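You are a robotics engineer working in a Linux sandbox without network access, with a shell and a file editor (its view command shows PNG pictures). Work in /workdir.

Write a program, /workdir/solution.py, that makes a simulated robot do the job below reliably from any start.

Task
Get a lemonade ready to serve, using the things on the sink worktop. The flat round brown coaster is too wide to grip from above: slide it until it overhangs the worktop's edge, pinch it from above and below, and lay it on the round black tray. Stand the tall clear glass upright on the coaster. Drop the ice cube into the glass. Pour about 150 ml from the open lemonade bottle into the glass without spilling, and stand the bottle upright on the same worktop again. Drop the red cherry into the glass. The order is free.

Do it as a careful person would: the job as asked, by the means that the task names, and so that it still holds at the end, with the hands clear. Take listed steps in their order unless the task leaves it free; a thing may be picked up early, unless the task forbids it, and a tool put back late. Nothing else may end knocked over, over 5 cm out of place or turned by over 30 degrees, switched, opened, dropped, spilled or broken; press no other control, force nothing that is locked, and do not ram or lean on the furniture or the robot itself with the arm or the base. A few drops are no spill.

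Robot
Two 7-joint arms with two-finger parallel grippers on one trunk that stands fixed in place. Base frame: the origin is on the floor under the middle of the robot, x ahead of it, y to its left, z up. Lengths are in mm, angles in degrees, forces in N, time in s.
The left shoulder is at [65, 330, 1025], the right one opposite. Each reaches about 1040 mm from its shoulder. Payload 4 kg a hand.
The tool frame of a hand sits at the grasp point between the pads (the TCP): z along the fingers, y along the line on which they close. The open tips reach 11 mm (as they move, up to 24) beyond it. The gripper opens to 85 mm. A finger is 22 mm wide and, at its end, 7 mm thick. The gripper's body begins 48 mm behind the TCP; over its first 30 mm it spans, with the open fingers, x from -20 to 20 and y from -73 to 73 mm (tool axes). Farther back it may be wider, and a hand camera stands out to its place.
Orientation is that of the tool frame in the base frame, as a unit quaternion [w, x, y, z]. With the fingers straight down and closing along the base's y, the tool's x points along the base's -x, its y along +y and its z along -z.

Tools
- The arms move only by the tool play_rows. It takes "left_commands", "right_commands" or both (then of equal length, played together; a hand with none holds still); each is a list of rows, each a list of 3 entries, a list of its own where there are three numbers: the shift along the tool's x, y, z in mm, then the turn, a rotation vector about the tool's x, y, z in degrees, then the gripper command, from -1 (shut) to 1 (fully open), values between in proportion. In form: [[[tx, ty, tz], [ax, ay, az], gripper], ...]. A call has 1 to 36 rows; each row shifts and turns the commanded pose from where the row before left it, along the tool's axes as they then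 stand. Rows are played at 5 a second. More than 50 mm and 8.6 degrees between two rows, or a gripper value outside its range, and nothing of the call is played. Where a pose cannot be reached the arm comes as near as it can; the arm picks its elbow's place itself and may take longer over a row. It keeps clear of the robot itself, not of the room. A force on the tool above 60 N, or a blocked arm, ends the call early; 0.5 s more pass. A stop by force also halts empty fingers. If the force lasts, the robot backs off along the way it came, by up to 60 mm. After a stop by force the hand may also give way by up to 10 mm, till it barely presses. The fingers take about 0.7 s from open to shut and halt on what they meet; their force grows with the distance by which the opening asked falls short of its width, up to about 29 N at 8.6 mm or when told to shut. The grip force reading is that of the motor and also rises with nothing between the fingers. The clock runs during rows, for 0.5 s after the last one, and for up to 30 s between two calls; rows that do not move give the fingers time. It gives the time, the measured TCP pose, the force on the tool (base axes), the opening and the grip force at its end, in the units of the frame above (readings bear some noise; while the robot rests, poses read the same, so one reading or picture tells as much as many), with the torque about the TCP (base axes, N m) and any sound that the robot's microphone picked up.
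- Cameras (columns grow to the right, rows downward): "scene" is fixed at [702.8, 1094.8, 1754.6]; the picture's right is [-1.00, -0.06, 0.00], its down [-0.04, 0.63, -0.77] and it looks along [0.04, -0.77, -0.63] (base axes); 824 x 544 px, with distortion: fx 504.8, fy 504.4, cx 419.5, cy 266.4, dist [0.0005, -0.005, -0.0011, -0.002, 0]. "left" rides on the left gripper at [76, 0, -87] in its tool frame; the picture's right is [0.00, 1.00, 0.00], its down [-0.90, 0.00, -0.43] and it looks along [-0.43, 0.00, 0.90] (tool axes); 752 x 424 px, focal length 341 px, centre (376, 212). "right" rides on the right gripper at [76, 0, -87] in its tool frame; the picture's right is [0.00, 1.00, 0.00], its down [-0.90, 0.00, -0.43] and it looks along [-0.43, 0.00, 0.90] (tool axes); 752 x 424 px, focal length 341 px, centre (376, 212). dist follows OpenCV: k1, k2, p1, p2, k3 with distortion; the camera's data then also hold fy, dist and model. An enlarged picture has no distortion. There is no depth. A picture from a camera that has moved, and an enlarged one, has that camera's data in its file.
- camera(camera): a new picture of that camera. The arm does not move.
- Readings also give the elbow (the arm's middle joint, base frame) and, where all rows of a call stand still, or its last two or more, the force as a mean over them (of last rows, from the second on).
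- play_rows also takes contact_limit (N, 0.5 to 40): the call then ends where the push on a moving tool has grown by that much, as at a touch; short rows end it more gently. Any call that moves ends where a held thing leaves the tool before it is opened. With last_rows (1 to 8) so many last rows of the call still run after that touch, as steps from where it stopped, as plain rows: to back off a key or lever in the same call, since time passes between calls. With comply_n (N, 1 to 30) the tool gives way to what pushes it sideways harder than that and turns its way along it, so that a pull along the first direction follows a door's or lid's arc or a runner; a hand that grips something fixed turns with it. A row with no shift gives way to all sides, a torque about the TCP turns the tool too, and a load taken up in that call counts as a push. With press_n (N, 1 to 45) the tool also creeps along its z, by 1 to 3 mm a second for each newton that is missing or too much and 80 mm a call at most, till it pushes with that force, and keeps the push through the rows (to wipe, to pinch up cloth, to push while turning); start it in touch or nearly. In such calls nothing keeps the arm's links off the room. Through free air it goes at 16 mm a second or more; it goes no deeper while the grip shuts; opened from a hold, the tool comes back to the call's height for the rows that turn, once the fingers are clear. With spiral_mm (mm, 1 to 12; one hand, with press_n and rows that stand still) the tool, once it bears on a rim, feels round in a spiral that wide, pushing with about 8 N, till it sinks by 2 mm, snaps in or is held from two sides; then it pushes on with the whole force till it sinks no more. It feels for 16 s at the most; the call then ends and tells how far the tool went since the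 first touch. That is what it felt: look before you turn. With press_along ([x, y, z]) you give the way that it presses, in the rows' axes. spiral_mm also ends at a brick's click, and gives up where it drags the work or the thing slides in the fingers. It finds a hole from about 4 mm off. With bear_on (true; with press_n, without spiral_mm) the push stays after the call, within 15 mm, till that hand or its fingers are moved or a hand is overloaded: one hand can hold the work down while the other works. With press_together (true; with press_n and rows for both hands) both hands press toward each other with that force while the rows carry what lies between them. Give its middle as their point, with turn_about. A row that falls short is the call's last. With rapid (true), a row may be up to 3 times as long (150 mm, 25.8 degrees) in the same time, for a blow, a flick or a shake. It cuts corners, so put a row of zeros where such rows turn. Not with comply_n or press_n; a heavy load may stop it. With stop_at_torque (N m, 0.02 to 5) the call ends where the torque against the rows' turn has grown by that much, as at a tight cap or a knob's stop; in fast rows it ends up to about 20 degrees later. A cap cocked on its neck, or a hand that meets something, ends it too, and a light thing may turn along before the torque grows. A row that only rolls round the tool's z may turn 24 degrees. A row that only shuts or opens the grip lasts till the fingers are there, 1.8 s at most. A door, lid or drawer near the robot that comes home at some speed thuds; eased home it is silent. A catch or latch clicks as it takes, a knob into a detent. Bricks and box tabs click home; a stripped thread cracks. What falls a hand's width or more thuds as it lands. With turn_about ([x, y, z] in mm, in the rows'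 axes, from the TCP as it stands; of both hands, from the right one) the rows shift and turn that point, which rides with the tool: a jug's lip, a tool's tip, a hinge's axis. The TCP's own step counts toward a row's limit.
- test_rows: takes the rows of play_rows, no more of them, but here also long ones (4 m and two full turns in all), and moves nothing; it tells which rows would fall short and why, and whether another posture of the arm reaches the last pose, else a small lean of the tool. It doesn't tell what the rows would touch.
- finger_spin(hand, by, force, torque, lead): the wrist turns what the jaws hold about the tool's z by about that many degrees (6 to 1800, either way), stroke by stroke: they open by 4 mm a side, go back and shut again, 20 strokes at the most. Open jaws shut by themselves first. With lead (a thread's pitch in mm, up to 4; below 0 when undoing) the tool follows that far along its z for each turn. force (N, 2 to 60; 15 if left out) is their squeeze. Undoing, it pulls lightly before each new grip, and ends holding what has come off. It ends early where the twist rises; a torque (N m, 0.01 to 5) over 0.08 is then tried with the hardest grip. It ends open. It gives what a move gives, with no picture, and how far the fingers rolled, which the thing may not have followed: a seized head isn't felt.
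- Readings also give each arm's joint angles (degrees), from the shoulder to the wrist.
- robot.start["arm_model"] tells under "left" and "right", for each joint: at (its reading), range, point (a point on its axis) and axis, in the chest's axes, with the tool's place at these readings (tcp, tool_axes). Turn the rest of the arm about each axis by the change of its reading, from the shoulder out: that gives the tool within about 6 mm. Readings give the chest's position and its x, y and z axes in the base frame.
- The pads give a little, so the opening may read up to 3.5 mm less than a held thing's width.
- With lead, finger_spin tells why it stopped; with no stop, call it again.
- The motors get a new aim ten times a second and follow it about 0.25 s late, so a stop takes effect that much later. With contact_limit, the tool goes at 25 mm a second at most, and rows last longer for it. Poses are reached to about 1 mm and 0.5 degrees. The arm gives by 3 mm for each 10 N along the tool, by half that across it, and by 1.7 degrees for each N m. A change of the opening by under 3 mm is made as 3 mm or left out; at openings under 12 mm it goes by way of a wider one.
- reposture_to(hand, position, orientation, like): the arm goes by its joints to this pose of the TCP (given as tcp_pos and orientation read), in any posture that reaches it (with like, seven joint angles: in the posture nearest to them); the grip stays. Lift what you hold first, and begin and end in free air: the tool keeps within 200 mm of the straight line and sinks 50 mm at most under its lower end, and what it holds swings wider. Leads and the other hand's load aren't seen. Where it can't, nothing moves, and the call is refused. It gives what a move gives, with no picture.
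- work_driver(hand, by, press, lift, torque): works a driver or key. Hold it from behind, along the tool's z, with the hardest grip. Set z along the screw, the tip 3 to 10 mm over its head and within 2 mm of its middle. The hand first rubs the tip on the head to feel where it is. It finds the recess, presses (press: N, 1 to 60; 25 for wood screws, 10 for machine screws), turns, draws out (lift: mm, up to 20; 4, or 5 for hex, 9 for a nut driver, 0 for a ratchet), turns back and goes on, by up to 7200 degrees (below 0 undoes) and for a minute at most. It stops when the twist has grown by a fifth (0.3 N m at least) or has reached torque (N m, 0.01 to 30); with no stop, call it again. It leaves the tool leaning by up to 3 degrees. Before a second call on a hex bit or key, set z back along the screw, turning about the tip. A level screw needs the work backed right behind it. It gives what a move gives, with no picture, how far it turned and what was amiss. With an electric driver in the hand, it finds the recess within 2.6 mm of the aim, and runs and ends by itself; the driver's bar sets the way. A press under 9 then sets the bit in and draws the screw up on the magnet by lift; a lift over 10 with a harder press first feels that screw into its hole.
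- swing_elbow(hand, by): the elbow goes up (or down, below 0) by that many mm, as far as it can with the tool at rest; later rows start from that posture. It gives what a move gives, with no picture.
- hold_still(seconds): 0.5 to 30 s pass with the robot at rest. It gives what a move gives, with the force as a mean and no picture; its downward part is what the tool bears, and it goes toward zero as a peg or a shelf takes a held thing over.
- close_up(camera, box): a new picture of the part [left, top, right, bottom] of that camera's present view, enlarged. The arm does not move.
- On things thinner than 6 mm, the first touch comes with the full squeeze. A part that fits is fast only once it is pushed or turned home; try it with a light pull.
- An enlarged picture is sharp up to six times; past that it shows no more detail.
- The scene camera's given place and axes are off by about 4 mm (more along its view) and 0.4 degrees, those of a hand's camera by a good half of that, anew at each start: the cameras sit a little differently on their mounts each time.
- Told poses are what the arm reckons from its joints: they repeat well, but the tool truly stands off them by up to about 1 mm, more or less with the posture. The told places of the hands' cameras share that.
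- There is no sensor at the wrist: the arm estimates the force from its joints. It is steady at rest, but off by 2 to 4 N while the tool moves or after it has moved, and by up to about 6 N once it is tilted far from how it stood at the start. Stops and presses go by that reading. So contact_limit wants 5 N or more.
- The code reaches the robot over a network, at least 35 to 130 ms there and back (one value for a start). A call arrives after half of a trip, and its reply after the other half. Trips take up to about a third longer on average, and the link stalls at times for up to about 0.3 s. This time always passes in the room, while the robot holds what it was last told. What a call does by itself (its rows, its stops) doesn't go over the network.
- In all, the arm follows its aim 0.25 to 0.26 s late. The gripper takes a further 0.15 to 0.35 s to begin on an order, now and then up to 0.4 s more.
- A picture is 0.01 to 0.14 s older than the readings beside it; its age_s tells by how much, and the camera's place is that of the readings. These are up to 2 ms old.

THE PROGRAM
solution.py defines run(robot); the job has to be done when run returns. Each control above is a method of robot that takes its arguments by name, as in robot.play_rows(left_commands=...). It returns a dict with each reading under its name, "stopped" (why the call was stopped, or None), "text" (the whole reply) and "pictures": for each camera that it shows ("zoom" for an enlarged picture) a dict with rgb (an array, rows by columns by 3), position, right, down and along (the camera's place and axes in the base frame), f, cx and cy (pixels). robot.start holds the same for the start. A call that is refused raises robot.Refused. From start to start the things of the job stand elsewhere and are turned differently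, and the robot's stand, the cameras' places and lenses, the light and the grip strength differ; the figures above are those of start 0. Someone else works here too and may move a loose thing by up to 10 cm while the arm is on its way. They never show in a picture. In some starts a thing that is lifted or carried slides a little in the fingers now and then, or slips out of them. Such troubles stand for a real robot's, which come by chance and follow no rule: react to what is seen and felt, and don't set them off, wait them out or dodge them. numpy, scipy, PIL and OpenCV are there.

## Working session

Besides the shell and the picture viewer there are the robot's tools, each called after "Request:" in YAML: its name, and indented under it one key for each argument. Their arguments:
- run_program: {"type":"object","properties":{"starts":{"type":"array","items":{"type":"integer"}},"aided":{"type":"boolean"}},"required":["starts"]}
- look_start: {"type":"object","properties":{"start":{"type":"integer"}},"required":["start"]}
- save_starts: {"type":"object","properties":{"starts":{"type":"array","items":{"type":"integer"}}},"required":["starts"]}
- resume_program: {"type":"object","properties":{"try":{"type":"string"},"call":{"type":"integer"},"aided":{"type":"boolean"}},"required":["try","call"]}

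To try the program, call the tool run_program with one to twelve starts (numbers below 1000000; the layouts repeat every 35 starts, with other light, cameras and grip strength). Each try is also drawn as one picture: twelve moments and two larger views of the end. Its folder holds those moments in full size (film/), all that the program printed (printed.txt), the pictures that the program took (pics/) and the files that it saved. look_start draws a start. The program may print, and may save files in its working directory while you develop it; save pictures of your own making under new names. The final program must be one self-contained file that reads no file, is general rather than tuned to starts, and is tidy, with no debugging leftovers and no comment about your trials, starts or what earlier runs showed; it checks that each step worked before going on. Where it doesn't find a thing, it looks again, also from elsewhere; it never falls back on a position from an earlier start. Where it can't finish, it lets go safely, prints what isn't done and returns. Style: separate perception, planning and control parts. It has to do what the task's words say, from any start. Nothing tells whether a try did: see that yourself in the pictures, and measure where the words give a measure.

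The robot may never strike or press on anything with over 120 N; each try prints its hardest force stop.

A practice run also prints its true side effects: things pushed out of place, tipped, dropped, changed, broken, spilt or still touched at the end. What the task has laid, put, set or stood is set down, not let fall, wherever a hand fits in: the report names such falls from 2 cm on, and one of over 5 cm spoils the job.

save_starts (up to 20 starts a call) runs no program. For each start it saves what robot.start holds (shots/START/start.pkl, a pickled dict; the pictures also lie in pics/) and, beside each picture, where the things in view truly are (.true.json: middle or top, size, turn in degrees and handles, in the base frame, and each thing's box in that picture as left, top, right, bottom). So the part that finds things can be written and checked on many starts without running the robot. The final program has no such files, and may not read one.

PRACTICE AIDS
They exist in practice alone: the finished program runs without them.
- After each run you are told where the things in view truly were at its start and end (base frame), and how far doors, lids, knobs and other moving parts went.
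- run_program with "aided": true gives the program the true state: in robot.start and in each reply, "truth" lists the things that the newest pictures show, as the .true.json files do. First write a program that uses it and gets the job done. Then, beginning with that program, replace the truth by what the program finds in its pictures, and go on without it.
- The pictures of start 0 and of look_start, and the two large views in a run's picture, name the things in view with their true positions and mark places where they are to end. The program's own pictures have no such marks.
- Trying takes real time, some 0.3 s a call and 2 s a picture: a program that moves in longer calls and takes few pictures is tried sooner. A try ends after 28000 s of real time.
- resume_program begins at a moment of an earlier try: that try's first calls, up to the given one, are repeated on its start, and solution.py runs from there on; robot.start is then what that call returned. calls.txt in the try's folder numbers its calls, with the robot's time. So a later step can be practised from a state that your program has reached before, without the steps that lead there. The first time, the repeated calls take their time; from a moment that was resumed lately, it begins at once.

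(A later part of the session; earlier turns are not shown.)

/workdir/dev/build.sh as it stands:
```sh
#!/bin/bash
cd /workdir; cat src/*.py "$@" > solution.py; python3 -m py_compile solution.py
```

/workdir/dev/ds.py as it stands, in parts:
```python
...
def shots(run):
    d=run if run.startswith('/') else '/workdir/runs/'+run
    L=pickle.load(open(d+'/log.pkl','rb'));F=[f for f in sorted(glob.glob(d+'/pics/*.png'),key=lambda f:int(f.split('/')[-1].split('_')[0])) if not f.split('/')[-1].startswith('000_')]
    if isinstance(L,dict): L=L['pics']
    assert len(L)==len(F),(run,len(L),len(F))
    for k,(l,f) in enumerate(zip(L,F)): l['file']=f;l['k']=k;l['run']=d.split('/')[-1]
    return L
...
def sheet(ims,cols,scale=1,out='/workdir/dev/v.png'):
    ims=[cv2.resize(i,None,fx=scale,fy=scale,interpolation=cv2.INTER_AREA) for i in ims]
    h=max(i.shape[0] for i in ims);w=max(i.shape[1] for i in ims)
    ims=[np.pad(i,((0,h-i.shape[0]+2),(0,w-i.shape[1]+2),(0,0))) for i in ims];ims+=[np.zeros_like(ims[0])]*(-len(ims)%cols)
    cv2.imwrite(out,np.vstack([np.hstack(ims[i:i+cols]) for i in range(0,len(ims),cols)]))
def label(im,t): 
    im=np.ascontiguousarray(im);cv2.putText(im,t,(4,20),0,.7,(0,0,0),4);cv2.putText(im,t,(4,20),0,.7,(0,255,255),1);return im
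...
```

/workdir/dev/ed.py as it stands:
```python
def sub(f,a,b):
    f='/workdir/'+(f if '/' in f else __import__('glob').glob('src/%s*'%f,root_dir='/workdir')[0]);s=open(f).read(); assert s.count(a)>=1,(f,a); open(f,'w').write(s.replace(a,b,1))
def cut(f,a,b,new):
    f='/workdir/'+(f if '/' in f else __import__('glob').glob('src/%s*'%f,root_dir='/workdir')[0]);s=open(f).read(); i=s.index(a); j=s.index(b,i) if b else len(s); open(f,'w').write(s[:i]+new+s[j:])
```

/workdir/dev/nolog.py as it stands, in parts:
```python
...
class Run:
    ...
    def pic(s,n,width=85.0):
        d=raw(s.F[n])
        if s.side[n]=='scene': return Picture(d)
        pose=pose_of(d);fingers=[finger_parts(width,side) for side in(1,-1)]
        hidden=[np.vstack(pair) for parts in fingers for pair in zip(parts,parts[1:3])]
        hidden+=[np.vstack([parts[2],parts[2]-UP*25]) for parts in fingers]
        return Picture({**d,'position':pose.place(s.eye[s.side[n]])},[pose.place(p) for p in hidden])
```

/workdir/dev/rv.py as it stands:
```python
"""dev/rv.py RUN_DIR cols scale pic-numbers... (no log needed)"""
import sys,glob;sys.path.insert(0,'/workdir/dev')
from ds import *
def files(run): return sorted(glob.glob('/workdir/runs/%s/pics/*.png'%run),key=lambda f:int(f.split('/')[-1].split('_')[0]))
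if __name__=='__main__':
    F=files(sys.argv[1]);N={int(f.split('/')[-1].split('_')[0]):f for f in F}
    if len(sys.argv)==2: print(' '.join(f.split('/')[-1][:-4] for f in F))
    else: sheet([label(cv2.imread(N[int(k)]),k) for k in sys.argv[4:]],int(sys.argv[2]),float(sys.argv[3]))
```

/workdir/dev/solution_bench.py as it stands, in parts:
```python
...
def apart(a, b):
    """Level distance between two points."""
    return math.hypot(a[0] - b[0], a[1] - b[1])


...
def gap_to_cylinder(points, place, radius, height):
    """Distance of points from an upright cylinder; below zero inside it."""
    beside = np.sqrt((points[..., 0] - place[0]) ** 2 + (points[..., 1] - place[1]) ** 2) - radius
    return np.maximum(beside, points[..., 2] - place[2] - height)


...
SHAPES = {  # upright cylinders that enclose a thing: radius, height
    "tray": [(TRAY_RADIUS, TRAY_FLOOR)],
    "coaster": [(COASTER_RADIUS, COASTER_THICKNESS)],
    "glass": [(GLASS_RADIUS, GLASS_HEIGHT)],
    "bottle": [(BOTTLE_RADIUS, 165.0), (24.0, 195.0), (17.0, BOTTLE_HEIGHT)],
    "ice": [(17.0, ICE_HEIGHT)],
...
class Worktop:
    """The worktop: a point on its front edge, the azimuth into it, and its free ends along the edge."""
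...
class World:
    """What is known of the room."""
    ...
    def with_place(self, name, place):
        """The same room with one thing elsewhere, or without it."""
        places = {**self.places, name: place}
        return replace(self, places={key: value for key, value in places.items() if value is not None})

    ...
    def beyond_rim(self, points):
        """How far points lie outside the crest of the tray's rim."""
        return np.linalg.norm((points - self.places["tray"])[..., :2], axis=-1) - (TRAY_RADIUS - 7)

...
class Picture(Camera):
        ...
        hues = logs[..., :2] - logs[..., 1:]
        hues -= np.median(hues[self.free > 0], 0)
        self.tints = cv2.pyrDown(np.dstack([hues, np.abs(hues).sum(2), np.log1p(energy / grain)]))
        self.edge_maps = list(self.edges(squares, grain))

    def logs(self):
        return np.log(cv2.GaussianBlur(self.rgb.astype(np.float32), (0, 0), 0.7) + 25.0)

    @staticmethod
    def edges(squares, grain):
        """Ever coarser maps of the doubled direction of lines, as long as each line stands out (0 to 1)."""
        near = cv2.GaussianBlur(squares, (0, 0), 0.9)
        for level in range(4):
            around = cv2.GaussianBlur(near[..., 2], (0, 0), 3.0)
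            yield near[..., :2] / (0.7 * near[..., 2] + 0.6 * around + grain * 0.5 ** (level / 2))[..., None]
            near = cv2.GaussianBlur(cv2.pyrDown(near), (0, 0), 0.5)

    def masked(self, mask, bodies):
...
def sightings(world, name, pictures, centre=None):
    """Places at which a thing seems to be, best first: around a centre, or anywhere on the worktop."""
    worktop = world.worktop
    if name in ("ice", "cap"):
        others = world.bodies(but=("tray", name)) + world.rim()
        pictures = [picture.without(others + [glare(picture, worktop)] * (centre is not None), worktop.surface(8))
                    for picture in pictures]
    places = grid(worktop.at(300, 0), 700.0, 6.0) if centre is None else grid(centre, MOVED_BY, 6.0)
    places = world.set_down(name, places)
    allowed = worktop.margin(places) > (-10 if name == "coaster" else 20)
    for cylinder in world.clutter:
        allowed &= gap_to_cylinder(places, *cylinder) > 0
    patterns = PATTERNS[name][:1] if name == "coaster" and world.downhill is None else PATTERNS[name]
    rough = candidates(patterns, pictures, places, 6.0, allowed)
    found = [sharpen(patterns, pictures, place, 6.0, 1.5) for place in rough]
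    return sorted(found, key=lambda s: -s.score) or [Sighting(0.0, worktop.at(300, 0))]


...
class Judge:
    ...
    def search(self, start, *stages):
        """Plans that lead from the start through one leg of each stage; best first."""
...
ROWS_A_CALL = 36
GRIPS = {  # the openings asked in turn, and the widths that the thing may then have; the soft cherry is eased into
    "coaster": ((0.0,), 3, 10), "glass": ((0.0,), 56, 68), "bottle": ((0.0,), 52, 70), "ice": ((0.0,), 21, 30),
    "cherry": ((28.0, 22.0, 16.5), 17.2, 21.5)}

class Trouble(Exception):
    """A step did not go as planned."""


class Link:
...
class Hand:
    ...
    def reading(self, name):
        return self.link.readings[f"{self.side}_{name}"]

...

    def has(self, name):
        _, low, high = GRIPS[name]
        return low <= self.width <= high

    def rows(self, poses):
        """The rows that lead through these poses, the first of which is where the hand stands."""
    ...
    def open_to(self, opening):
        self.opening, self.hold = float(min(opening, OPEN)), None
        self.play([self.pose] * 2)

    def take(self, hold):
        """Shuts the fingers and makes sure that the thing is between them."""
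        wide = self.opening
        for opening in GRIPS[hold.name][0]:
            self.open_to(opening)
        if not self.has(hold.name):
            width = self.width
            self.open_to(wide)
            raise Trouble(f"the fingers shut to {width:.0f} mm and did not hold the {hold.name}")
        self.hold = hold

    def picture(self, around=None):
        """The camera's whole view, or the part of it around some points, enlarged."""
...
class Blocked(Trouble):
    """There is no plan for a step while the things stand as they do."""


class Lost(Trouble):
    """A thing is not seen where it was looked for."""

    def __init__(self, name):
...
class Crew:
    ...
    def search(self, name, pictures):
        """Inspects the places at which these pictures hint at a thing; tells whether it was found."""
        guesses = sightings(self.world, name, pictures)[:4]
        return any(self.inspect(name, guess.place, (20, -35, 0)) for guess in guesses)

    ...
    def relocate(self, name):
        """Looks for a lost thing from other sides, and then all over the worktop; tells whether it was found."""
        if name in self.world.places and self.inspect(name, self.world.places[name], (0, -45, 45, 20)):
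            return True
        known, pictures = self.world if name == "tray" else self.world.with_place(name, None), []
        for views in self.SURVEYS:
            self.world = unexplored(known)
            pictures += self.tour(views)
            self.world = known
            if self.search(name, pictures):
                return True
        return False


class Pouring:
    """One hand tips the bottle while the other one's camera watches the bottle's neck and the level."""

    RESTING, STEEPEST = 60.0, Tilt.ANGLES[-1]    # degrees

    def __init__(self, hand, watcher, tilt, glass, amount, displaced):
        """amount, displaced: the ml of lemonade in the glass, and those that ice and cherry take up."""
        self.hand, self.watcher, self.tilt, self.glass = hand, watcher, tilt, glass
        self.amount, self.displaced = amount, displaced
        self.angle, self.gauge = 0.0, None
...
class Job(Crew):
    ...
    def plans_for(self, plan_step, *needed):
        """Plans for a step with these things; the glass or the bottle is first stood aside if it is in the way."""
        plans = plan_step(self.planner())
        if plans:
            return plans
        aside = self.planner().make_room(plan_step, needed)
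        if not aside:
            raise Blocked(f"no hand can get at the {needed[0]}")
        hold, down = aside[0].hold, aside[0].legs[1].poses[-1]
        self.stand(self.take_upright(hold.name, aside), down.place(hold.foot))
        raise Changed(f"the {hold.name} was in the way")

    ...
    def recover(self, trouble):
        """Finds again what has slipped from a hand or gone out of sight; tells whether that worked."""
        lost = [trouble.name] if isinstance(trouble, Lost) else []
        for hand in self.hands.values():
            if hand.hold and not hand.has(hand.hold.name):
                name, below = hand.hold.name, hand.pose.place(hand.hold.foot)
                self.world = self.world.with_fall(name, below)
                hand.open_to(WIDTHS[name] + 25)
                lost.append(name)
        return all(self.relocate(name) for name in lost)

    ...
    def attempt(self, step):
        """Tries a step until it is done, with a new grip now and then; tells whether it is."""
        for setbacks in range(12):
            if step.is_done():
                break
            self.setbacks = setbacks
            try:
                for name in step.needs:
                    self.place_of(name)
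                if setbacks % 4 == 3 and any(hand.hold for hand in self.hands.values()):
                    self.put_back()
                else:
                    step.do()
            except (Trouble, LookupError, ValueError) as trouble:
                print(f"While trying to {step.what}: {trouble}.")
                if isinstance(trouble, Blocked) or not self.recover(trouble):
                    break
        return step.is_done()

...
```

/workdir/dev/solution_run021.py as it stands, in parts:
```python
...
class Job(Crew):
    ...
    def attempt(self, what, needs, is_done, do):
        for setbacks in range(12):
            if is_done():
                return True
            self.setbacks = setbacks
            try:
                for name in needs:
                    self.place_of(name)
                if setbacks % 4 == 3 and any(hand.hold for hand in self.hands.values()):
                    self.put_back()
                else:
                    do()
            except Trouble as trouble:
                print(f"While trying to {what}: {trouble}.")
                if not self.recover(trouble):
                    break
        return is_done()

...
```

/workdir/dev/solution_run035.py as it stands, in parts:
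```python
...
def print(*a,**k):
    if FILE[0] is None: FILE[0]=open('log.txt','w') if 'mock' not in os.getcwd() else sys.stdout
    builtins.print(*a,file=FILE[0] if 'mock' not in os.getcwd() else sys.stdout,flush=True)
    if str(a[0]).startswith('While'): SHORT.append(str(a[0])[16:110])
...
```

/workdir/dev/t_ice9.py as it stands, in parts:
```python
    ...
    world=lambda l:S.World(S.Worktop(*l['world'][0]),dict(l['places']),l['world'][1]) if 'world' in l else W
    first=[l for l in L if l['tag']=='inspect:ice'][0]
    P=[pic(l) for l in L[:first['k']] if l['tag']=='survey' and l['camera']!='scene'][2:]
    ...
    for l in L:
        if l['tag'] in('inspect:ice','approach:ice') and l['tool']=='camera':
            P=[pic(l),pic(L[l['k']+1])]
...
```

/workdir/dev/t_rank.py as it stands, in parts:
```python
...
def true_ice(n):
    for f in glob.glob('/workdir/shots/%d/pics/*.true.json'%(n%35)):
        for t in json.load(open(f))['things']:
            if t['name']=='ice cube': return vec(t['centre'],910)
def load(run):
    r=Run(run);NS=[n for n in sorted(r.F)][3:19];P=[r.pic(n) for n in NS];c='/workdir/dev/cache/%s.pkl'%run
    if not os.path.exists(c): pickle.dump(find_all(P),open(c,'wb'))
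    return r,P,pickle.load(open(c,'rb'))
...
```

```bash
cd /workdir && python - <<'E'
import sys;sys.path.insert(0,'dev')
from ed import *
sub('20','''    @staticmethod
    def sample(image, pixels):''','''    def colourless(self):
        """The same picture without its red or yellow patches and those that are overexposed."""
        other = copy.copy(self)
        warmth = cv2.resize(self.tints[..., 0] + self.tints[..., 1], self.free.shape[::-1])
        for mask, spread in ((warmth > 0.5, 25), (self.rgb.max(2) > 250, 5)):
            cores = cv2.erode(mask.astype(np.uint8), np.ones((5, 5)))
            other.free = other.free * (1 - cv2.dilate(cores, np.ones((spread, spread))))
        return other

    @staticmethod
    def sample(image, pixels):''')
sub('24','''    for cylinder in world.clutter:
        allowed &= gap_to_cylinder(places, *cylinder) > 0
''','''    for cylinder in world.clutter:
        allowed &= gap_to_cylinder(places, *cylinder) > (30 if name == "ice" else 0)
    if name == "ice":
        pictures = [picture.colourless() for picture in pictures]
        allowed &= np.abs(world.beyond_rim(places) + 3) > 17
''')
cut('40','GRIPS = {','\n\n\nclass Trouble','''GRIPS = {  # the openings asked in turn, and the widths that the thing may then have; soft things are eased into
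    "coaster": ((0.0,), 3, 10), "glass": ((0.0,), 56, 68), "ice": ((0.0,), 21, 30),
    "bottle": ((67.0, 55.0, 52.0, 49.0, 0.0), 52, 70), "cherry": ((28.0, 22.0, 16.5), 17, 21.5)}
FIRM = 20.0    # N from which no narrower opening is asked: a full squeeze can dent the bottle''')
sub('40','''    def has(self, name):
        _, low, high = GRIPS[name]
        return low <= self.width <= high
''','''    def has(self, name):
        """Whether something as wide as this thing keeps the fingers from the opening that is asked."""
        _, low, high = GRIPS[name]
        return max(low, self.opening + 1.0) <= self.width <= high
''')
sub('40','''            self.open_to(opening)
        if not self.has''','''            self.open_to(opening)
            if self.has(hold.name) and self.reading("finger_force") >= FIRM:
                break
        if not self.has''')
sub('50','''    """There is no plan for a step while the things stand as they do."""
''','''    """There is no plan for a step while the things stand as they do."""

    def __init__(self, name):
        super().__init__(f"no hand can get at the {name}")
        self.name = name
''')
sub('54','''raise Blocked(f"no hand can get at the {needed[0]}")''','''raise Blocked(needed[0])''')
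sub('52','''            if self.search(name, pictures):
                return True
        return False
''','''            if self.search(name, pictures):
                return True
        return False

    def look_elsewhere(self, name):
        """Supposes that something else was taken for a thing, and looks for it anew; tells whether it was found."""
        known = self.world
        mistaken = (known.places[name], *SHAPES[name][0])
        self.world = replace(known.with_place(name, None), clutter=known.clutter + [mistaken])
        if self.relocate(name):
            return True
        self.world = known
        return False
''')
sub('56','''        lost = [trouble.name] if isinstance(trouble, Lost) else []
''','''        if isinstance(trouble, Blocked):
            return trouble.name == "ice" and self.look_elsewhere("ice")
        lost = [trouble.name] if isinstance(trouble, Lost) else []
''')
sub('56','''if isinstance(trouble, Blocked) or not self.recover(trouble):''','''if not self.recover(trouble):''')
E
dev/build.sh; python dev/lint.py; cat dev/mock.py | head -120; cat dev/cache/[ab].txt | sort | tail -20
```

```text
unused ['run']
stage ['plan']
2380 lines; prints 3 open 0 []
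"""Kinematic stand-in for the robot, for checking the program's logic offline."""
import sys,os,time,pickle,json; sys.path.insert(0,'/workdir'); sys.path.insert(0,'/workdir/dev')
import importlib.util
src=''.join(open(f).read() for f in sorted(__import__('glob').glob('/workdir/src/*.py'))+['/workdir/dev/log.py','/workdir/dev/truth.py']);fn='/tmp/mock_%d.py'%os.getpid();open(fn,'w').write(src)
spec=importlib.util.spec_from_file_location('solution',fn);S=importlib.util.module_from_spec(spec);sys.modules['solution']=S;spec.loader.exec_module(S)
from solution import np,Pose,Rotation,UP,vec,heading,turn,apart
from t_plan import true_world,arms_of
NAMES={'tray':'round tray','coaster':'coaster','glass':'tall glass','ice':'ice cube','bottle':'lemonade bottle','cherry':'cocktail cherry','cap':'lid'}
H={'tray':24,'coaster':6,'glass':150,'ice':24,'bottle':233,'cherry':19,'cap':16};WID={'coaster':6,'glass':62,'ice':26,'bottle':58,'cherry':20}
class Mock:
    class Refused(Exception): pass
    def __init__(s,n,seed=None):
        s.d=pickle.load(open(f'/workdir/shots/{n%35}/start.pkl','rb'));s.W=true_world(n%35);s.arms=arms_of(n%35);s.clock=0
        s.q={k:np.array(s.d[k+'_joint angles']) for k in S.SIDES};s.w={k:85. for k in S.SIDES};s.held={k:None for k in S.SIDES}
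        s.P={k:s.fk(k) for k in S.SIDES};s.rng=np.random.default_rng(n);s.move=n>=35;s.moved=set();s.hits=[];s.vol=0.;s.tilt=0.;s.a0=s.rng.uniform(74,87);s.k=s.rng.uniform(8,20);s.y=s.rng.uniform(20,30);s.t=0.;s.hist=[(0,0.)];s.tilts=[(0,0.)];s.slip=n>=70
        s.start={**s.d,**s.reply()};s.start['pictures']=s.d['pictures']
    def fk(s,k):
        p,R,_,_=s.arms[k].forward(s.q[k][None]);return Pose(p[0],R[0])
    def truth(s):
        w=s.W.worktop
        T=[dict(name=NAMES[k],centre=list((p+UP*H[k]/2).round()),foot_top_z=[round(p[2]),0],yaw=s.W.ice_yaw,tilt=0) for k,p in s.W.places.items()]
        T+=[dict(name=n,centre=list(c[0]),foot_top_z=[910,0],tilt=0) for n,c in zip(('spray bottle','washing-up liquid'),s.W.clutter)]
        return T+[dict(name='right sink unit worktop',yaw=w.azimuth-90)]
    def flow(s):
        while s.t<s.clock:
            s.t+=.05
            if s.tilts[-1][0]<s.t-1 and s.tilts[-1][1]<60: continue
            a=np.interp(s.t-.25,*zip(*s.tilts[-60:]));s.vol+=.05*s.k*max(0,a-s.a0-s.vol/s.y)**1.3;s.hist.append((s.t,s.vol))
    def seen_volume(s): s.flow();v=np.interp(s.clock-.3,*zip(*s.hist));s.clock+=.3;return v
    def reply(s,stopped=None,text=''):
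        s.flow();r=dict(stopped=stopped,text=text,clock=s.clock,truth=s.truth())
        for k in S.SIDES:
            x,y,z,w=Rotation.from_matrix(s.P[k].R).as_quat()
            r.update({k+'_tcp_pos':s.P[k].p,k+'_orientation':[w,x,y,z],k+'_joint angles':s.q[k],k+'_gripper_width':round(s.w[k],1),k+'_finger_force':28 if s.held[k] else 0,k+'_wrist_force':[0,0,0]})
        return r
    def camera(s,camera): s.clock+=.2;return dict(s.reply(),pictures={camera:s.d['pictures'][camera]})
    def close_up(s,camera,box): s.clock+=.2;return dict(s.reply(),pictures={'zoom':s.d['pictures'][camera]})
    def hold_still(s,seconds): s.clock+=seconds; return s.reply()
    def reposture_to(s,hand,position,orientation,like):
        s.q[hand]=np.array(like);s.P[hand]=s.fk(hand);s.clock+=6;return s.reply()
    def swing_elbow(s,hand,by):
        A=s.arms[hand];q=s.q[hand][None];h0=A.elbow_height(q)[0]
        for _ in range(60):
            C=np.vstack([A.solve(q+s.rng.normal(0,4,(12,7)),[s.P[hand]]*12,5)[0],q]);q=C[A.elbow_height(C).argmax()][None]
            if A.elbow_height(q)[0]>h0+by: break
        s.q[hand]=q[0];s.clock+=3;return s.reply()
    def test_rows(s,**kw):
        k='left' if 'left_commands' in kw else 'right';P,q=s.P[k],s.q[k][None]
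        for t,a,g in kw[k+'_commands']:
            N=Pose(P.place(t),P.R@turn(a,1))
            for x in S.sweep([P,N],50,9)[1:]: q,m=s.arms[k].solve(q,[x],6)
            if m[0]>4: return dict(text='would fall short')
            P=N
        return dict(text='every row is in reach')
    def play_rows(s,contact_limit=None,**kw):
        k='left' if 'left_commands' in kw else 'right';rows=kw[k+'_commands'];assert 1<=len(rows)<=36;s.clock+=.1
        s.tilts.append((s.clock,s.tilts[-1][1]))
        for t,a,g in rows:
            assert np.linalg.norm(t)<=50 and np.linalg.norm(a)<=8.6 and -1<=g<=1
            N=Pose(s.P[k].place(t),s.P[k].R@turn(a,1));q,m=s.arms[k].solve(s.q[k][None],[N],6);s.clock+=.2
            if m[0]>8: print('MOCK: out of reach',m)
            s.q[k]=q[0];old,s.P[k]=s.P[k],N;P=s.W.places;want=(g+1)*42.5
            if s.held[k]:
                n,loc,up=s.held[k]
                if n=='bottle': s.tilts.append((s.clock,np.degrees(np.arccos(min(1,(N.R@up)[2])))))
                if s.slip and n in('ice','cherry','coaster') and n+'slip' not in s.moved and s.rng.random()<.12 and N.p[2]>960:
                    s.moved.add(n+'slip');c=s.W.set_down(n,P[n]+np.r_[s.rng.normal(0,15,2),0]);r=S.SHAPES[n][0][0]
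                    if s.W.worktop.margin(c)>15 and s.W.gap_to_things(c,(n,'coaster'))>r: P[n]=c;s.held[k]=None;s.w[k]=want;return s.reply('thing left')
                if s.slip and n in('glass','bottle') and n+'slip' not in s.moved and s.rng.random()<.06 and (N.R@up)[2]>.999 and P[n][2]>940:
                    s.moved.add(n+'slip');d=min(s.rng.choice([15,35,80]),P[n][2]-s.W.set_down(n,P[n])[2]);loc=loc-up*d;s.held[k]=(n,loc,up);print('MOCK slide',n,round(d))
                if want>WID[n]: s.held[k]=None;s.w[k]=want;P[n]=s.W.set_down(n,P[n])
                else:
                    P[n]=N.place(loc)
                    if contact_limit and P[n][2]<s.W.set_down(n,P[n])[2]: return s.reply('touch')
            else:
                s.w[k]=want
                if want<18:
                    for n in WID:
                        l=N.local(P[n]+UP*(min(H[n]/2,N.p[2]-P[n][2]) if H[n]<100 else N.p[2]-P[n][2]))
                        if np.abs(l[:2]).max()<12 and -15<l[2]<(70 if n=='coaster' else 28): s.held[k]=(n,N.local(P[n]),N.R[2]);s.w[k]=WID[n]
                pts=N.place(S.hand_points(round(s.w[k])))
                if contact_limit and s.W.gap_to_room(pts).min()<0: return s.reply('touch')
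                tip=N.place(S.lowest_corner(s.w[k],75))
                if tip[2]<915 and abs(s.w[k]-55)<1 and apart(tip,P['coaster'])<43: P['coaster']=vec(tip+S.unit(vec(N.p-old.p+[1e-9,0,0],0))*42,910)
                for n in WID:
                    if s.move and n not in s.moved and apart(N.p,P[n])<220 and N.p[2]<1120 and P[n][2]==910:
                        s.moved.add(n)
                        for _ in range(50):
                            c=P[n]+heading(s.rng.uniform(0,360))*s.rng.uniform(30,100);r=S.SHAPES[n][0][0]
                            if s.W.worktop.margin(c)>r+12 and s.W.gap_to_things(c,(n,))>r+10 and apart(c,P['tray'])>180+r and apart(c,N.p)>120: P[n]=c;break
            pts=N.place(S.hand_points(round(s.w[k])))
            g=min(s.W.gap_to_room(pts).min(),s.W.gap_to_things(pts,('coaster','ice','cherry')+((s.held[k][0],) if s.held[k] else ())).min())
            if g<-2: s.hits.append((round(s.clock),round(g)))
        s.clock+=.5
        return s.reply()
if __name__=='__main__':
    os.makedirs('/tmp/mock',exist_ok=True);os.chdir('/tmp/mock')
    import io,contextlib,signal
    def late(*a): raise TimeoutError
    signal.signal(signal.SIGALRM,late)
    for n in map(int,sys.argv[1:]):
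        m=Mock(n);S.TRUE.clear();S.SHORT.clear();S.JOB[0]=None;t=time.time();signal.alarm(240)
        with open(f'/tmp/mock/{n}.txt','w',1) as f,contextlib.redirect_stdout(f): S.run(m)
        out=open(f'/tmp/mock/{n}.txt').read();P=m.W.places
        ok=apart(P['coaster'],P['tray'])<112 and all(apart(P[k],P['coaster'])<15 for k in('glass','ice','cherry')) and abs(m.vol-150)<15 and not any(m.held.values())
        print(n,'OK' if ok else 'FAIL','sim %d cpu %d vol %d'%(m.clock,time.time()-t,m.vol),'swings',out.count(' repo'),'hits',m.hits[:3],[l[16:].replace('or something near it is not where it was','moved') for l in out.split('\n') if l.startswith(('While','MOCK:','Trace')) and not any(x in l for x in('thing left','has slid','not where'))][:6],flush=True)
024_start156 0 0.58/0.41 | 0 0.58/0.22 | 0 0.58/0.22 | 0 0.58/0.32 ghost [ 170. -162.]
024_start157 0 0.50/0.39 | 0 0.50/0.27 | 0 0.50/0.27 | 0 0.40/0.26 ghost [125. 638.]
024_start158 0 0.56/0.39 | 0 0.56/0.24 | 0 0.56/0.24 | 0 0.57/0.24 ghost [413. -55.]
024_start159 0 0.54/0.36 | 0 0.54/0.23 | 0 0.54/0.23 | 0 0.54/0.23 ghost [374. -75.]
024_start160 0 0.46/0.37 | 0 0.46/0.19 | 0 0.54/0.19 | 0 0.64/0.19 ghost [ 111. -377.]
024_start163 0 0.58/0.37 | 0 0.58/0.14 | 0 0.58/0.14 | 0 0.58/0.14 ghost [424.  32.]
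024_start164 0 0.45/0.35 | 0 0.45/0.23 | 0 0.45/0.23 | 0 0.45/0.39 ghost [ 156. -155.]
024_start165 - 0.00/0.39 | 0 0.37/0.22 | 0 0.43/0.22 | 0 0.44/0.22 ghost [107. 638.]
024_start167 0 0.52/0.49 | 0 0.52/0.29 | 0 0.52/0.29 | 0 0.52/0.32 ghost [159. 158.]
024_start168 1 0.55/0.57 | 0 0.55/0.21 | 0 0.55/0.22 | 0 0.55/0.22 ghost [  84. -407.]
024_start169 0 0.57/0.36 | 0 0.57/0.26 | 0 0.57/0.26 | 0 0.57/0.26 ghost [596. -93.]
024_start171 0 0.46/0.38 | 0 0.45/0.22 | 0 0.45/0.22 | 0 0.45/0.33 ghost [ 140. -145.]
035_start175 0 0.42/0.39 | 0 0.42/0.25 | 0 0.48/0.25 | 0 0.42/0.40 ghost [ 158. -156.]
035_start176 0 0.47/0.32 | 0 0.47/0.18 | 0 0.51/0.18 | 0 0.51/0.29 ghost [159. 158.]
```

```bash
cd /workdir && pkill -f t_rank.py; cp solution.py dev/solution_bench.py; cat > dev/t_rank2.py <<'E'
from t_rank import *
import solution_final1 as OLD, solution_bench as NEW
from ds import shots
def old_sightings(w,P,centre):
    return OLD.sightings(w,'ice',P,centre)
for run in sys.argv[1:]:
    r,P,w=load(run);t=true_ice(int(run.split('start')[1]))
    F=sightings(w,'ice',P);k=[i for i,f in enumerate(F) if apart(f.place,t)<15];g=[f for f in F if apart(f.place,t)>=30]
    out=['%s %.2f/%.2f |'%(k[0] if k else '-',F[k[0]].score if k else 0,g[0].score)];del P
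    N=sorted(r.F);pairs=[]
    if os.path.exists('/workdir/runs/%s/log.pkl'%run):
        L=shots(run);T=[t]+[x['places']['ice'] for x in L if x['tag'].startswith('drop') and 'ice' in x['places']][:1]
        pairs=[(N[l['k']],l['hands'][l['camera']][2],World(Worktop(*l['world'][0]),dict(l['places']),l['world'][1]).with_place('ice',None),l['tag'][0]) for l in L if l['tag'] in('inspect:ice','approach:ice') and l['tool']=='camera']
    elif '235' in run: T=[t];pairs=[(62,85,w,'i'),(73,85,w,'i')]
    for n,width,W,tag in pairs:
        P=[r.pic(n,width),r.pic(N[N.index(n)+1],width)]
        d=P[1].axes[2]+(376-P[1].centre[0])/P[1].focal[0]*P[1].axes[0]+(212-P[1].centre[1])/P[1].focal[0]*P[1].axes[1];centre=P[0].position+d*(P[0].position[2]-922)/-d[2];centre[2]=910
        o=tag
        for F in(old_sightings(W,P,centre),sightings(W,'ice',P,centre)):
            e=lambda f:min(apart(f.place,p) for p in T)
            o+=' %02d/%02d'%(100*max([f.score for f in F if e(f)<10]+[0]),100*max([f.score for f in F if e(f)>25]+[0]))
        out.append(o+';')
    print(run,*out,flush=True)
E
cd dev; export OMP_NUM_THREADS=1 OPENBLAS_NUM_THREADS=1; R=($(cd ../runs; ls -d 037_*235 ; ls -d 036_*; ls -d 035_*; ls -d 037_* | grep -v 235)); A=(); B=(); for i in ${!R[@]}; do if (( i % 2 )); then A+=(${R[$i]}); else B+=(${R[$i]}); fi; done; (python t_rank2.py ${A[@]} > cache/a2.txt 2>&1 &) ; (python t_rank2.py ${B[@]} > cache/b2.txt 2>&1 &); sleep 560; cat cache/a2.txt cache/b2.txt
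```

```text
036_start213 0 0.51/0.24 | i 68/11 68/12; a 75/37 75/37; a 82/42 82/42;
036_start218 0 0.44/0.21 | i 60/05 63/05; a 66/08 67/08; a 67/07 66/07;
036_start221 0 0.63/0.38 | i 66/09 66/09; a 74/11 74/11; a 81/44 81/44;
036_start223 0 0.49/0.26 | i 63/05 63/05; a 71/09 71/09; a 73/06 73/08;
036_start225 0 0.53/0.28 | i 58/06 58/06; a 62/16 62/16; a 69/08 69/08; a 64/15 64/15; a 64/27 64/27;
036_start228 0 0.51/0.18 | i 80/08 80/08; a 82/11 82/11; a 80/14 80/14;
035_start175 0 0.48/0.25 | i 71/12 71/12; a 65/11 66/06; a 71/15 72/32;
035_start177 0 0.47/0.25 | i 00/30 00/20; i 00/17 00/14; i 00/21 00/18; i 00/27 00/19; i 00/21 00/15; i 00/21 00/21; i 00/26 00/22; i 00/25 00/18; i 00/19 00/19; i 00/26 00/21; i 00/24 00/21; i 00/23 00/23; i 70/07 70/07; a 68/03 68/03; a 71/05 71/05;
035_start180 0 0.47/0.32 | i 68/24 68/24; a 72/16 72/19; a 76/18 76/18;
035_start185 0 0.50/0.31 | i 65/14 65/11; a 79/20 79/20; a 78/19 77/19;
037_start235 0 0.40/0.26 | i 00/17 00/17; i 00/61 00/07;
036_start216 0 0.46/0.24 | i 63/14 63/14; a 71/13 71/13; a 74/16 74/12;
036_start219 0 0.55/0.29 | i 57/08 57/08; a 63/13 63/13; a 69/14 72/09;
036_start222 0 0.55/0.33 | i 65/20 65/19; a 73/18 73/18; a 80/27 80/15;
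036_start224 0 0.62/0.27 | i 64/06 64/06; a 71/15 71/15; a 71/17 71/17;
036_start226 0 0.54/0.29 | i 67/19 67/16; a 57/13 57/13; a 67/15 67/15;
036_start229 0 0.58/0.26 | i 76/14 76/14; a 78/10 78/10; a 80/18 80/18;
035_start176 0 0.51/0.18 | i 62/12 62/12; a 61/11 68/12; a 68/12 73/13;
035_start179 0 0.56/0.26 | i 55/17 58/17; i 51/09 51/09; a 59/10 59/10; a 61/09 61/09;
035_start182 0 0.37/0.25 | i 32/25 32/25; i 59/21 59/21; a 70/27 70/27; a 68/19 68/19;
035_start192 0 0.44/0.32 | i 67/17 67/17; a 66/11 66/11; a 72/27 72/30;
```

```bash
cd /workdir && for s in 234 238 233; do echo $s; python dev/rv.py 037_start$s | tr ' ' '\n' | awk -F_ '$1>70 && $1<270' | sed 's/_right/r/; s/_left/l/; s/_zoom/z/' | tr '\n' ' '; echo; done
```

```text
234
075r 076z 078r 079z 081r 082z 090r 091z 097r 098z 106r 107z 113r 114z 119r 120z 122r 123z 125r 126z 128r 129z 131r 132z 138r 140r 146r 147z 156r 157z 159r 160z 162r 163z 165r 166z 168r 169z 174r 176r 179r 181r 183r 185r 187r 189r 190r 191z 193r 195r 197r 199r 202r 206r 207z 208r 209z 217l 218z 221l 222z 229l 230z 231z 234l 235z 239z 240l 241z 248r 249z 251r 252z 261r 262z 263z 266r 267z 
238
071l 072z 079r 080z 082r 083z 086r 087z 094r 095z 099r 100z 109r 110z 116r 117z 121r 122z 124r 125z 127r 128z 131r 132z 134r 135z 140r 148r 149z 153r 154z 156r 157z 160r 161z 163r 164z 166r 167z 172r 179r 180z 184r 185z 187r 188z 190r 191z 193r 194z 196r 197z 203r 205r 207r 209r 211r 213r 214r 215z 217r 219r 221r 224r 226r 230r 231z 232r 233z 240l 241z 243l 244z 252l 253z 254z 257l 258z 262z 263l 264z 
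233
073r 074z 077r 078z 082r 083z 089r 090z 095r 096z 098r 099z 101r 102z 110r 111z 118l 119z 127l 128z 134l 135z 144r 145z 147r 148z 150r 151z 153r 154z 156r 157z 163r 165r 167r 169r 171r 173r 175r 177r 179r 181r 182r 183z 186r 188r 190r 192r 194r 199r 200z 201r 202z 213l 214z 216l 217z 225l 226z 227z 229l 230z 234z 235l 236z 243r 244z 246r 247z 256r 257z 258z 261r 262z 266z 267r 268z 
```

```bash
cd /workdir && python - <<'E'
import sys;sys.path.insert(0,'/workdir/dev')
from rv import *
ims=[]
for s,ks in ((235,(141,148,155,180)),(238,(134,140,172,203)),(234,(131,138,140,174)),(233,(89,95,101,110))):
    N={int(f.split('/')[-1].split('_')[0]):f for f in files('037_start%d'%s)}
    ims+=[label(cv2.imread(N[k]),'%d/%d'%(s,k)) for k in ks]
sheet(ims,4,0.53)
E
```

```text
(no output)
```

View /workdir/dev/v.png

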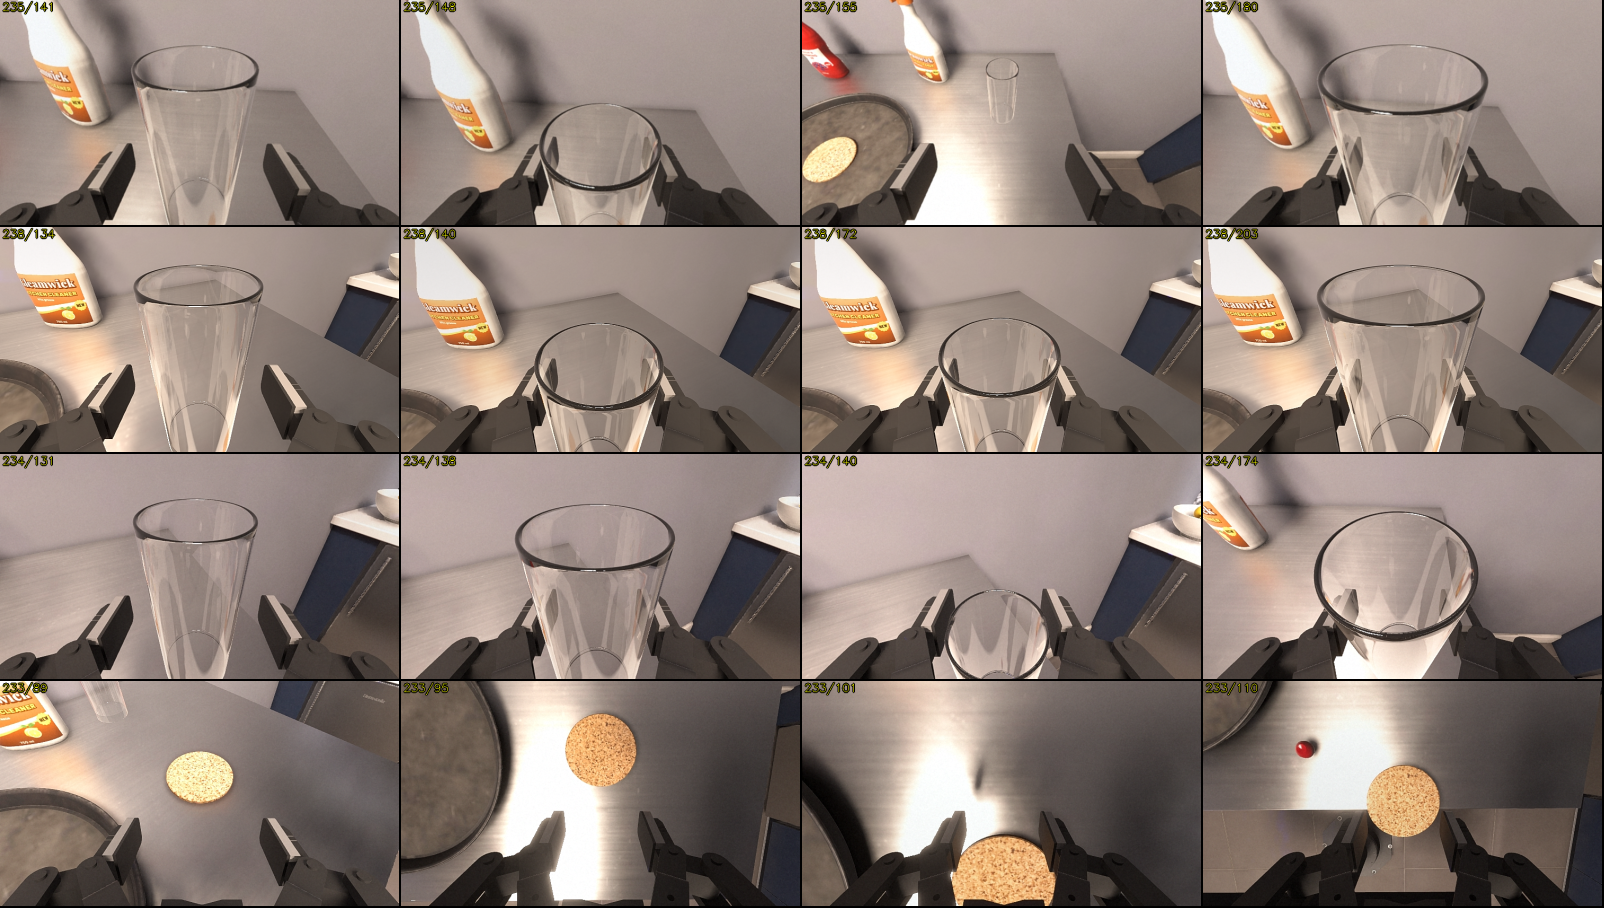

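```bash
cd /workdir && cat > dev/fin2.py <<'E'
import sys,glob;sys.path.insert(0,'/workdir/dev')
from rv import *
def last_level(run):
    C=[l.split()[3] for l in open('/workdir/runs/%s/calls.txt'%run)];F=[f for f in files(run) if not f.split('/')[-1].startswith('000_')]
    i=max(k for k,c in enumerate(C) if c=='hold_still');return F[sum(c in('camera','close_up') for c in C[:i])]
if __name__=='__main__':
    ims=[]
    for d in sorted(glob.glob('/workdir/runs/%s_start*'%sys.argv[1]),key=lambda d:int(d.split('start')[1])):
        try: im=cv2.imread(last_level(d.split('/')[-1]));w=im.shape[1];ims.append(label(im[:,w//2-150:w//2+150].copy(),d.split('start')[1]))
        except Exception as e: print(d,e)
    sheet(ims,6,0.9)
E
python dev/fin2.py 037; sleep 240; tail -n +11 dev/cache/a2.txt; tail -n +12 dev/cache/b2.txt
```

```text
035_start201 0 0.53/0.30 | i 66/18 66/18; a 57/25 57/25; a 64/31 64/31;
035_start208 0 0.60/0.27 | i 00/19 00/18; a 72/22 72/22; a 80/35 80/35;
037_start230 0 0.52/0.20 |
037_start232 0 0.57/0.30 |
037_start234 0 0.50/0.31 |
037_start237 0 0.50/0.28 |
035_start207 0 0.53/0.28 | i 67/13 67/13; a 72/13 72/13; a 77/11 77/11;
035_start209 0 0.43/0.17 | i 72/16 72/16; a 72/20 72/15; a 75/28 75/28;
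037_start231 0 0.47/0.25 |
037_start233 0 0.52/0.25 |
037_start236 0 0.45/0.24 |
037_start238 0 0.56/0.33 |
```

View /workdir/dev/v.png

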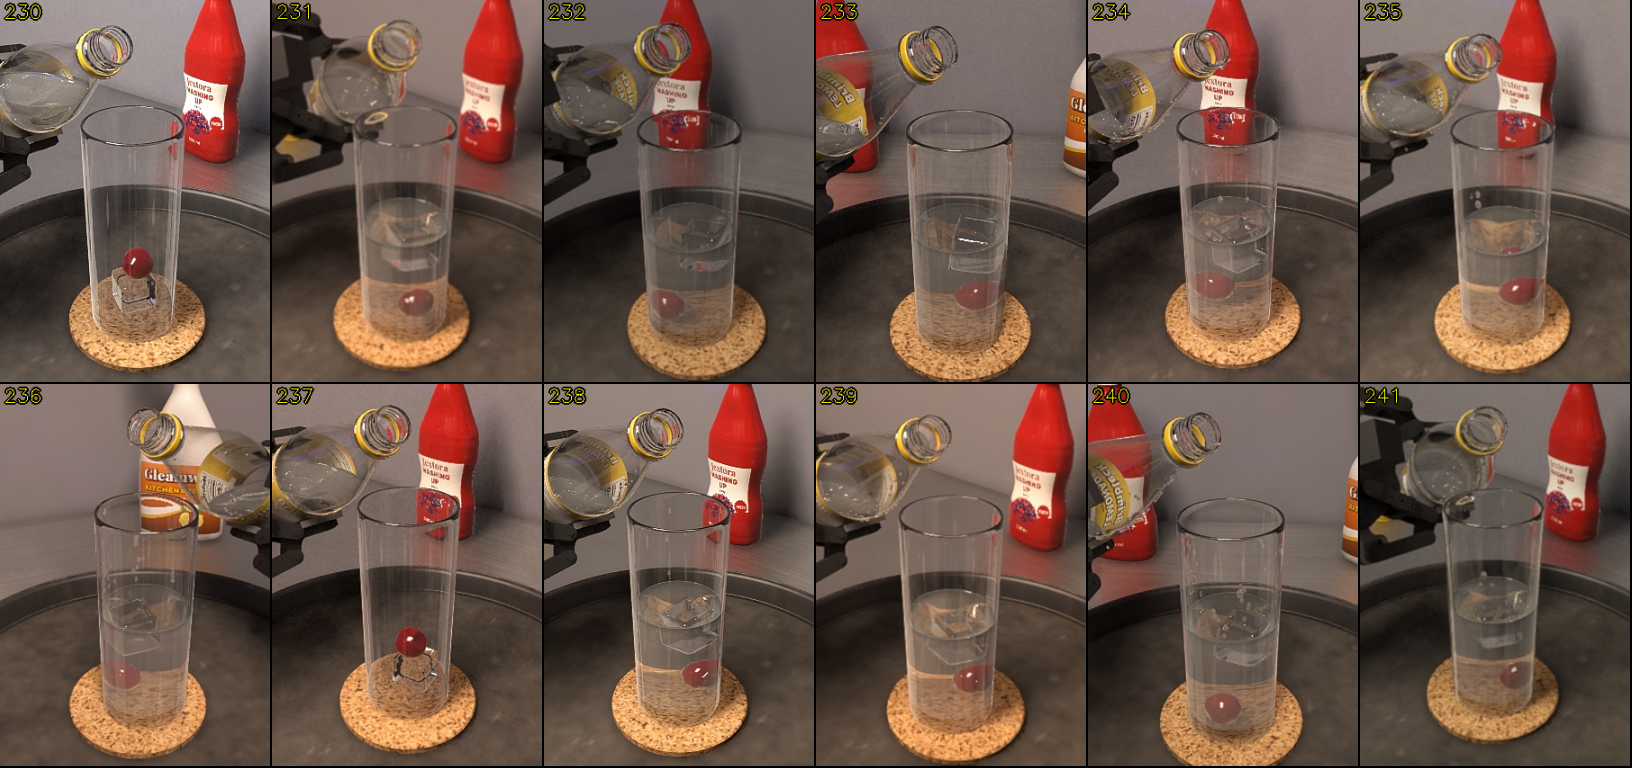

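```bash
cd /workdir && for s in 230 237; do tail -75 runs/037_start$s/calls.txt | awk '{printf "%s:%s:%s  ", $1,$2,$4}' | sed 's/play_rows/P/g; s/test_rows/t/g; s/camera/C/g; s/close_up/Z/g; s/reposture_to/R/g'; echo; done; python - <<'E'
import sys;sys.path.insert(0,'/workdir/dev')
from fin2 import *
ims=[]
for s in (230,237):
    F=files('037_start%d'%s);i=F.index(last_level('037_start%d'%s));j=i
    while 'zoom' in F[j-1]: j-=1
    print(s,i-j+1)
    for f in (F[j:i+1])[-14:]:
        im=cv2.imread(f);w=im.shape[1];ims.append(label(im[:,w//2-150:w//2+150].copy(),'%d/%s'%(s,f.split('/')[-1][:3])))
    ims+=[np.zeros_like(ims[0])]*(-len(ims)%7)
sheet(ims,7,0.75)
E
```

```text
239:404.6:Z  240:405.9:P  241:407.8:P  242:408.1:t  243:410.0:P  244:410.1:C  245:412.1:P  246:412.2:C  247:413.3:P  248:413.5:C  249:414.7:P  250:414.8:C  251:416.0:P  252:416.1:C  253:417.3:P  254:417.5:C  255:418.8:P  256:418.9:C  257:420.1:P  258:420.3:C  259:421.4:P  260:421.5:C  261:422.7:P  262:422.8:C  263:423.2:t  264:427.8:P  265:427.9:t  266:428.1:C  267:428.3:Z  268:429.3:P  269:429.4:Z  270:432.6:P  271:432.8:Z  272:434.8:P  273:434.9:Z  274:435.9:P  275:436.0:Z  276:437.0:P  277:437.1:Z  278:438.1:P  279:438.2:Z  280:439.2:P  281:439.3:Z  282:440.3:P  283:440.4:Z  284:441.5:P  285:450.2:hold_still  286:450.3:Z  287:454.4:P  288:454.8:t  289:460.2:P  290:460.5:t  291:460.6:C  292:461.8:P  293:461.9:C  294:463.1:P  295:463.2:C  296:464.6:P  297:464.7:C  298:465.9:P  299:466.0:C  300:467.2:P  301:467.4:C  302:468.5:P  303:468.6:C  304:469.8:P  305:469.9:C  306:471.3:P  307:471.5:C  308:471.8:C  309:478.8:P  310:480.3:P  311:482.7:P  312:482.8:C  313:483.1:Z  
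292:450.9:Z  293:451.9:P  294:452.0:Z  295:453.2:P  296:461.8:hold_still  297:462.0:Z  298:463.1:P  299:464.0:P  300:464.1:Z  301:465.3:P  302:465.4:Z  303:466.6:P  304:466.7:Z  305:467.7:P  306:467.9:Z  307:468.8:P  308:469.0:Z  309:470.0:P  310:470.2:Z  311:471.3:P  312:471.4:Z  313:472.4:P  314:472.7:Z  315:473.7:P  316:473.9:Z  317:474.9:P  318:475.0:Z  319:476.0:P  320:476.1:Z  321:477.1:P  322:477.2:Z  323:478.3:P  324:478.4:Z  325:479.8:P  326:488.4:hold_still  327:488.6:Z  328:490.2:P  329:491.0:P  330:491.1:Z  331:492.1:P  332:492.3:Z  333:493.3:P  334:493.4:Z  335:494.8:P  336:503.5:hold_still  337:503.6:Z  338:507.9:P  339:508.2:t  340:513.8:P  341:514.2:t  342:514.3:C  343:515.5:P  344:515.7:C  345:517.0:P  346:517.1:C  347:518.3:P  348:518.5:C  349:519.6:P  350:519.8:C  351:521.0:P  352:521.1:C  353:522.3:P  354:522.5:C  355:523.6:P  356:523.8:C  357:525.7:P  358:525.8:C  359:527.0:P  360:527.2:C  361:527.5:C  362:534.4:P  363:536.6:P  364:539.0:P  365:539.2:C  366:539.4:Z  
230 10
237 39
```

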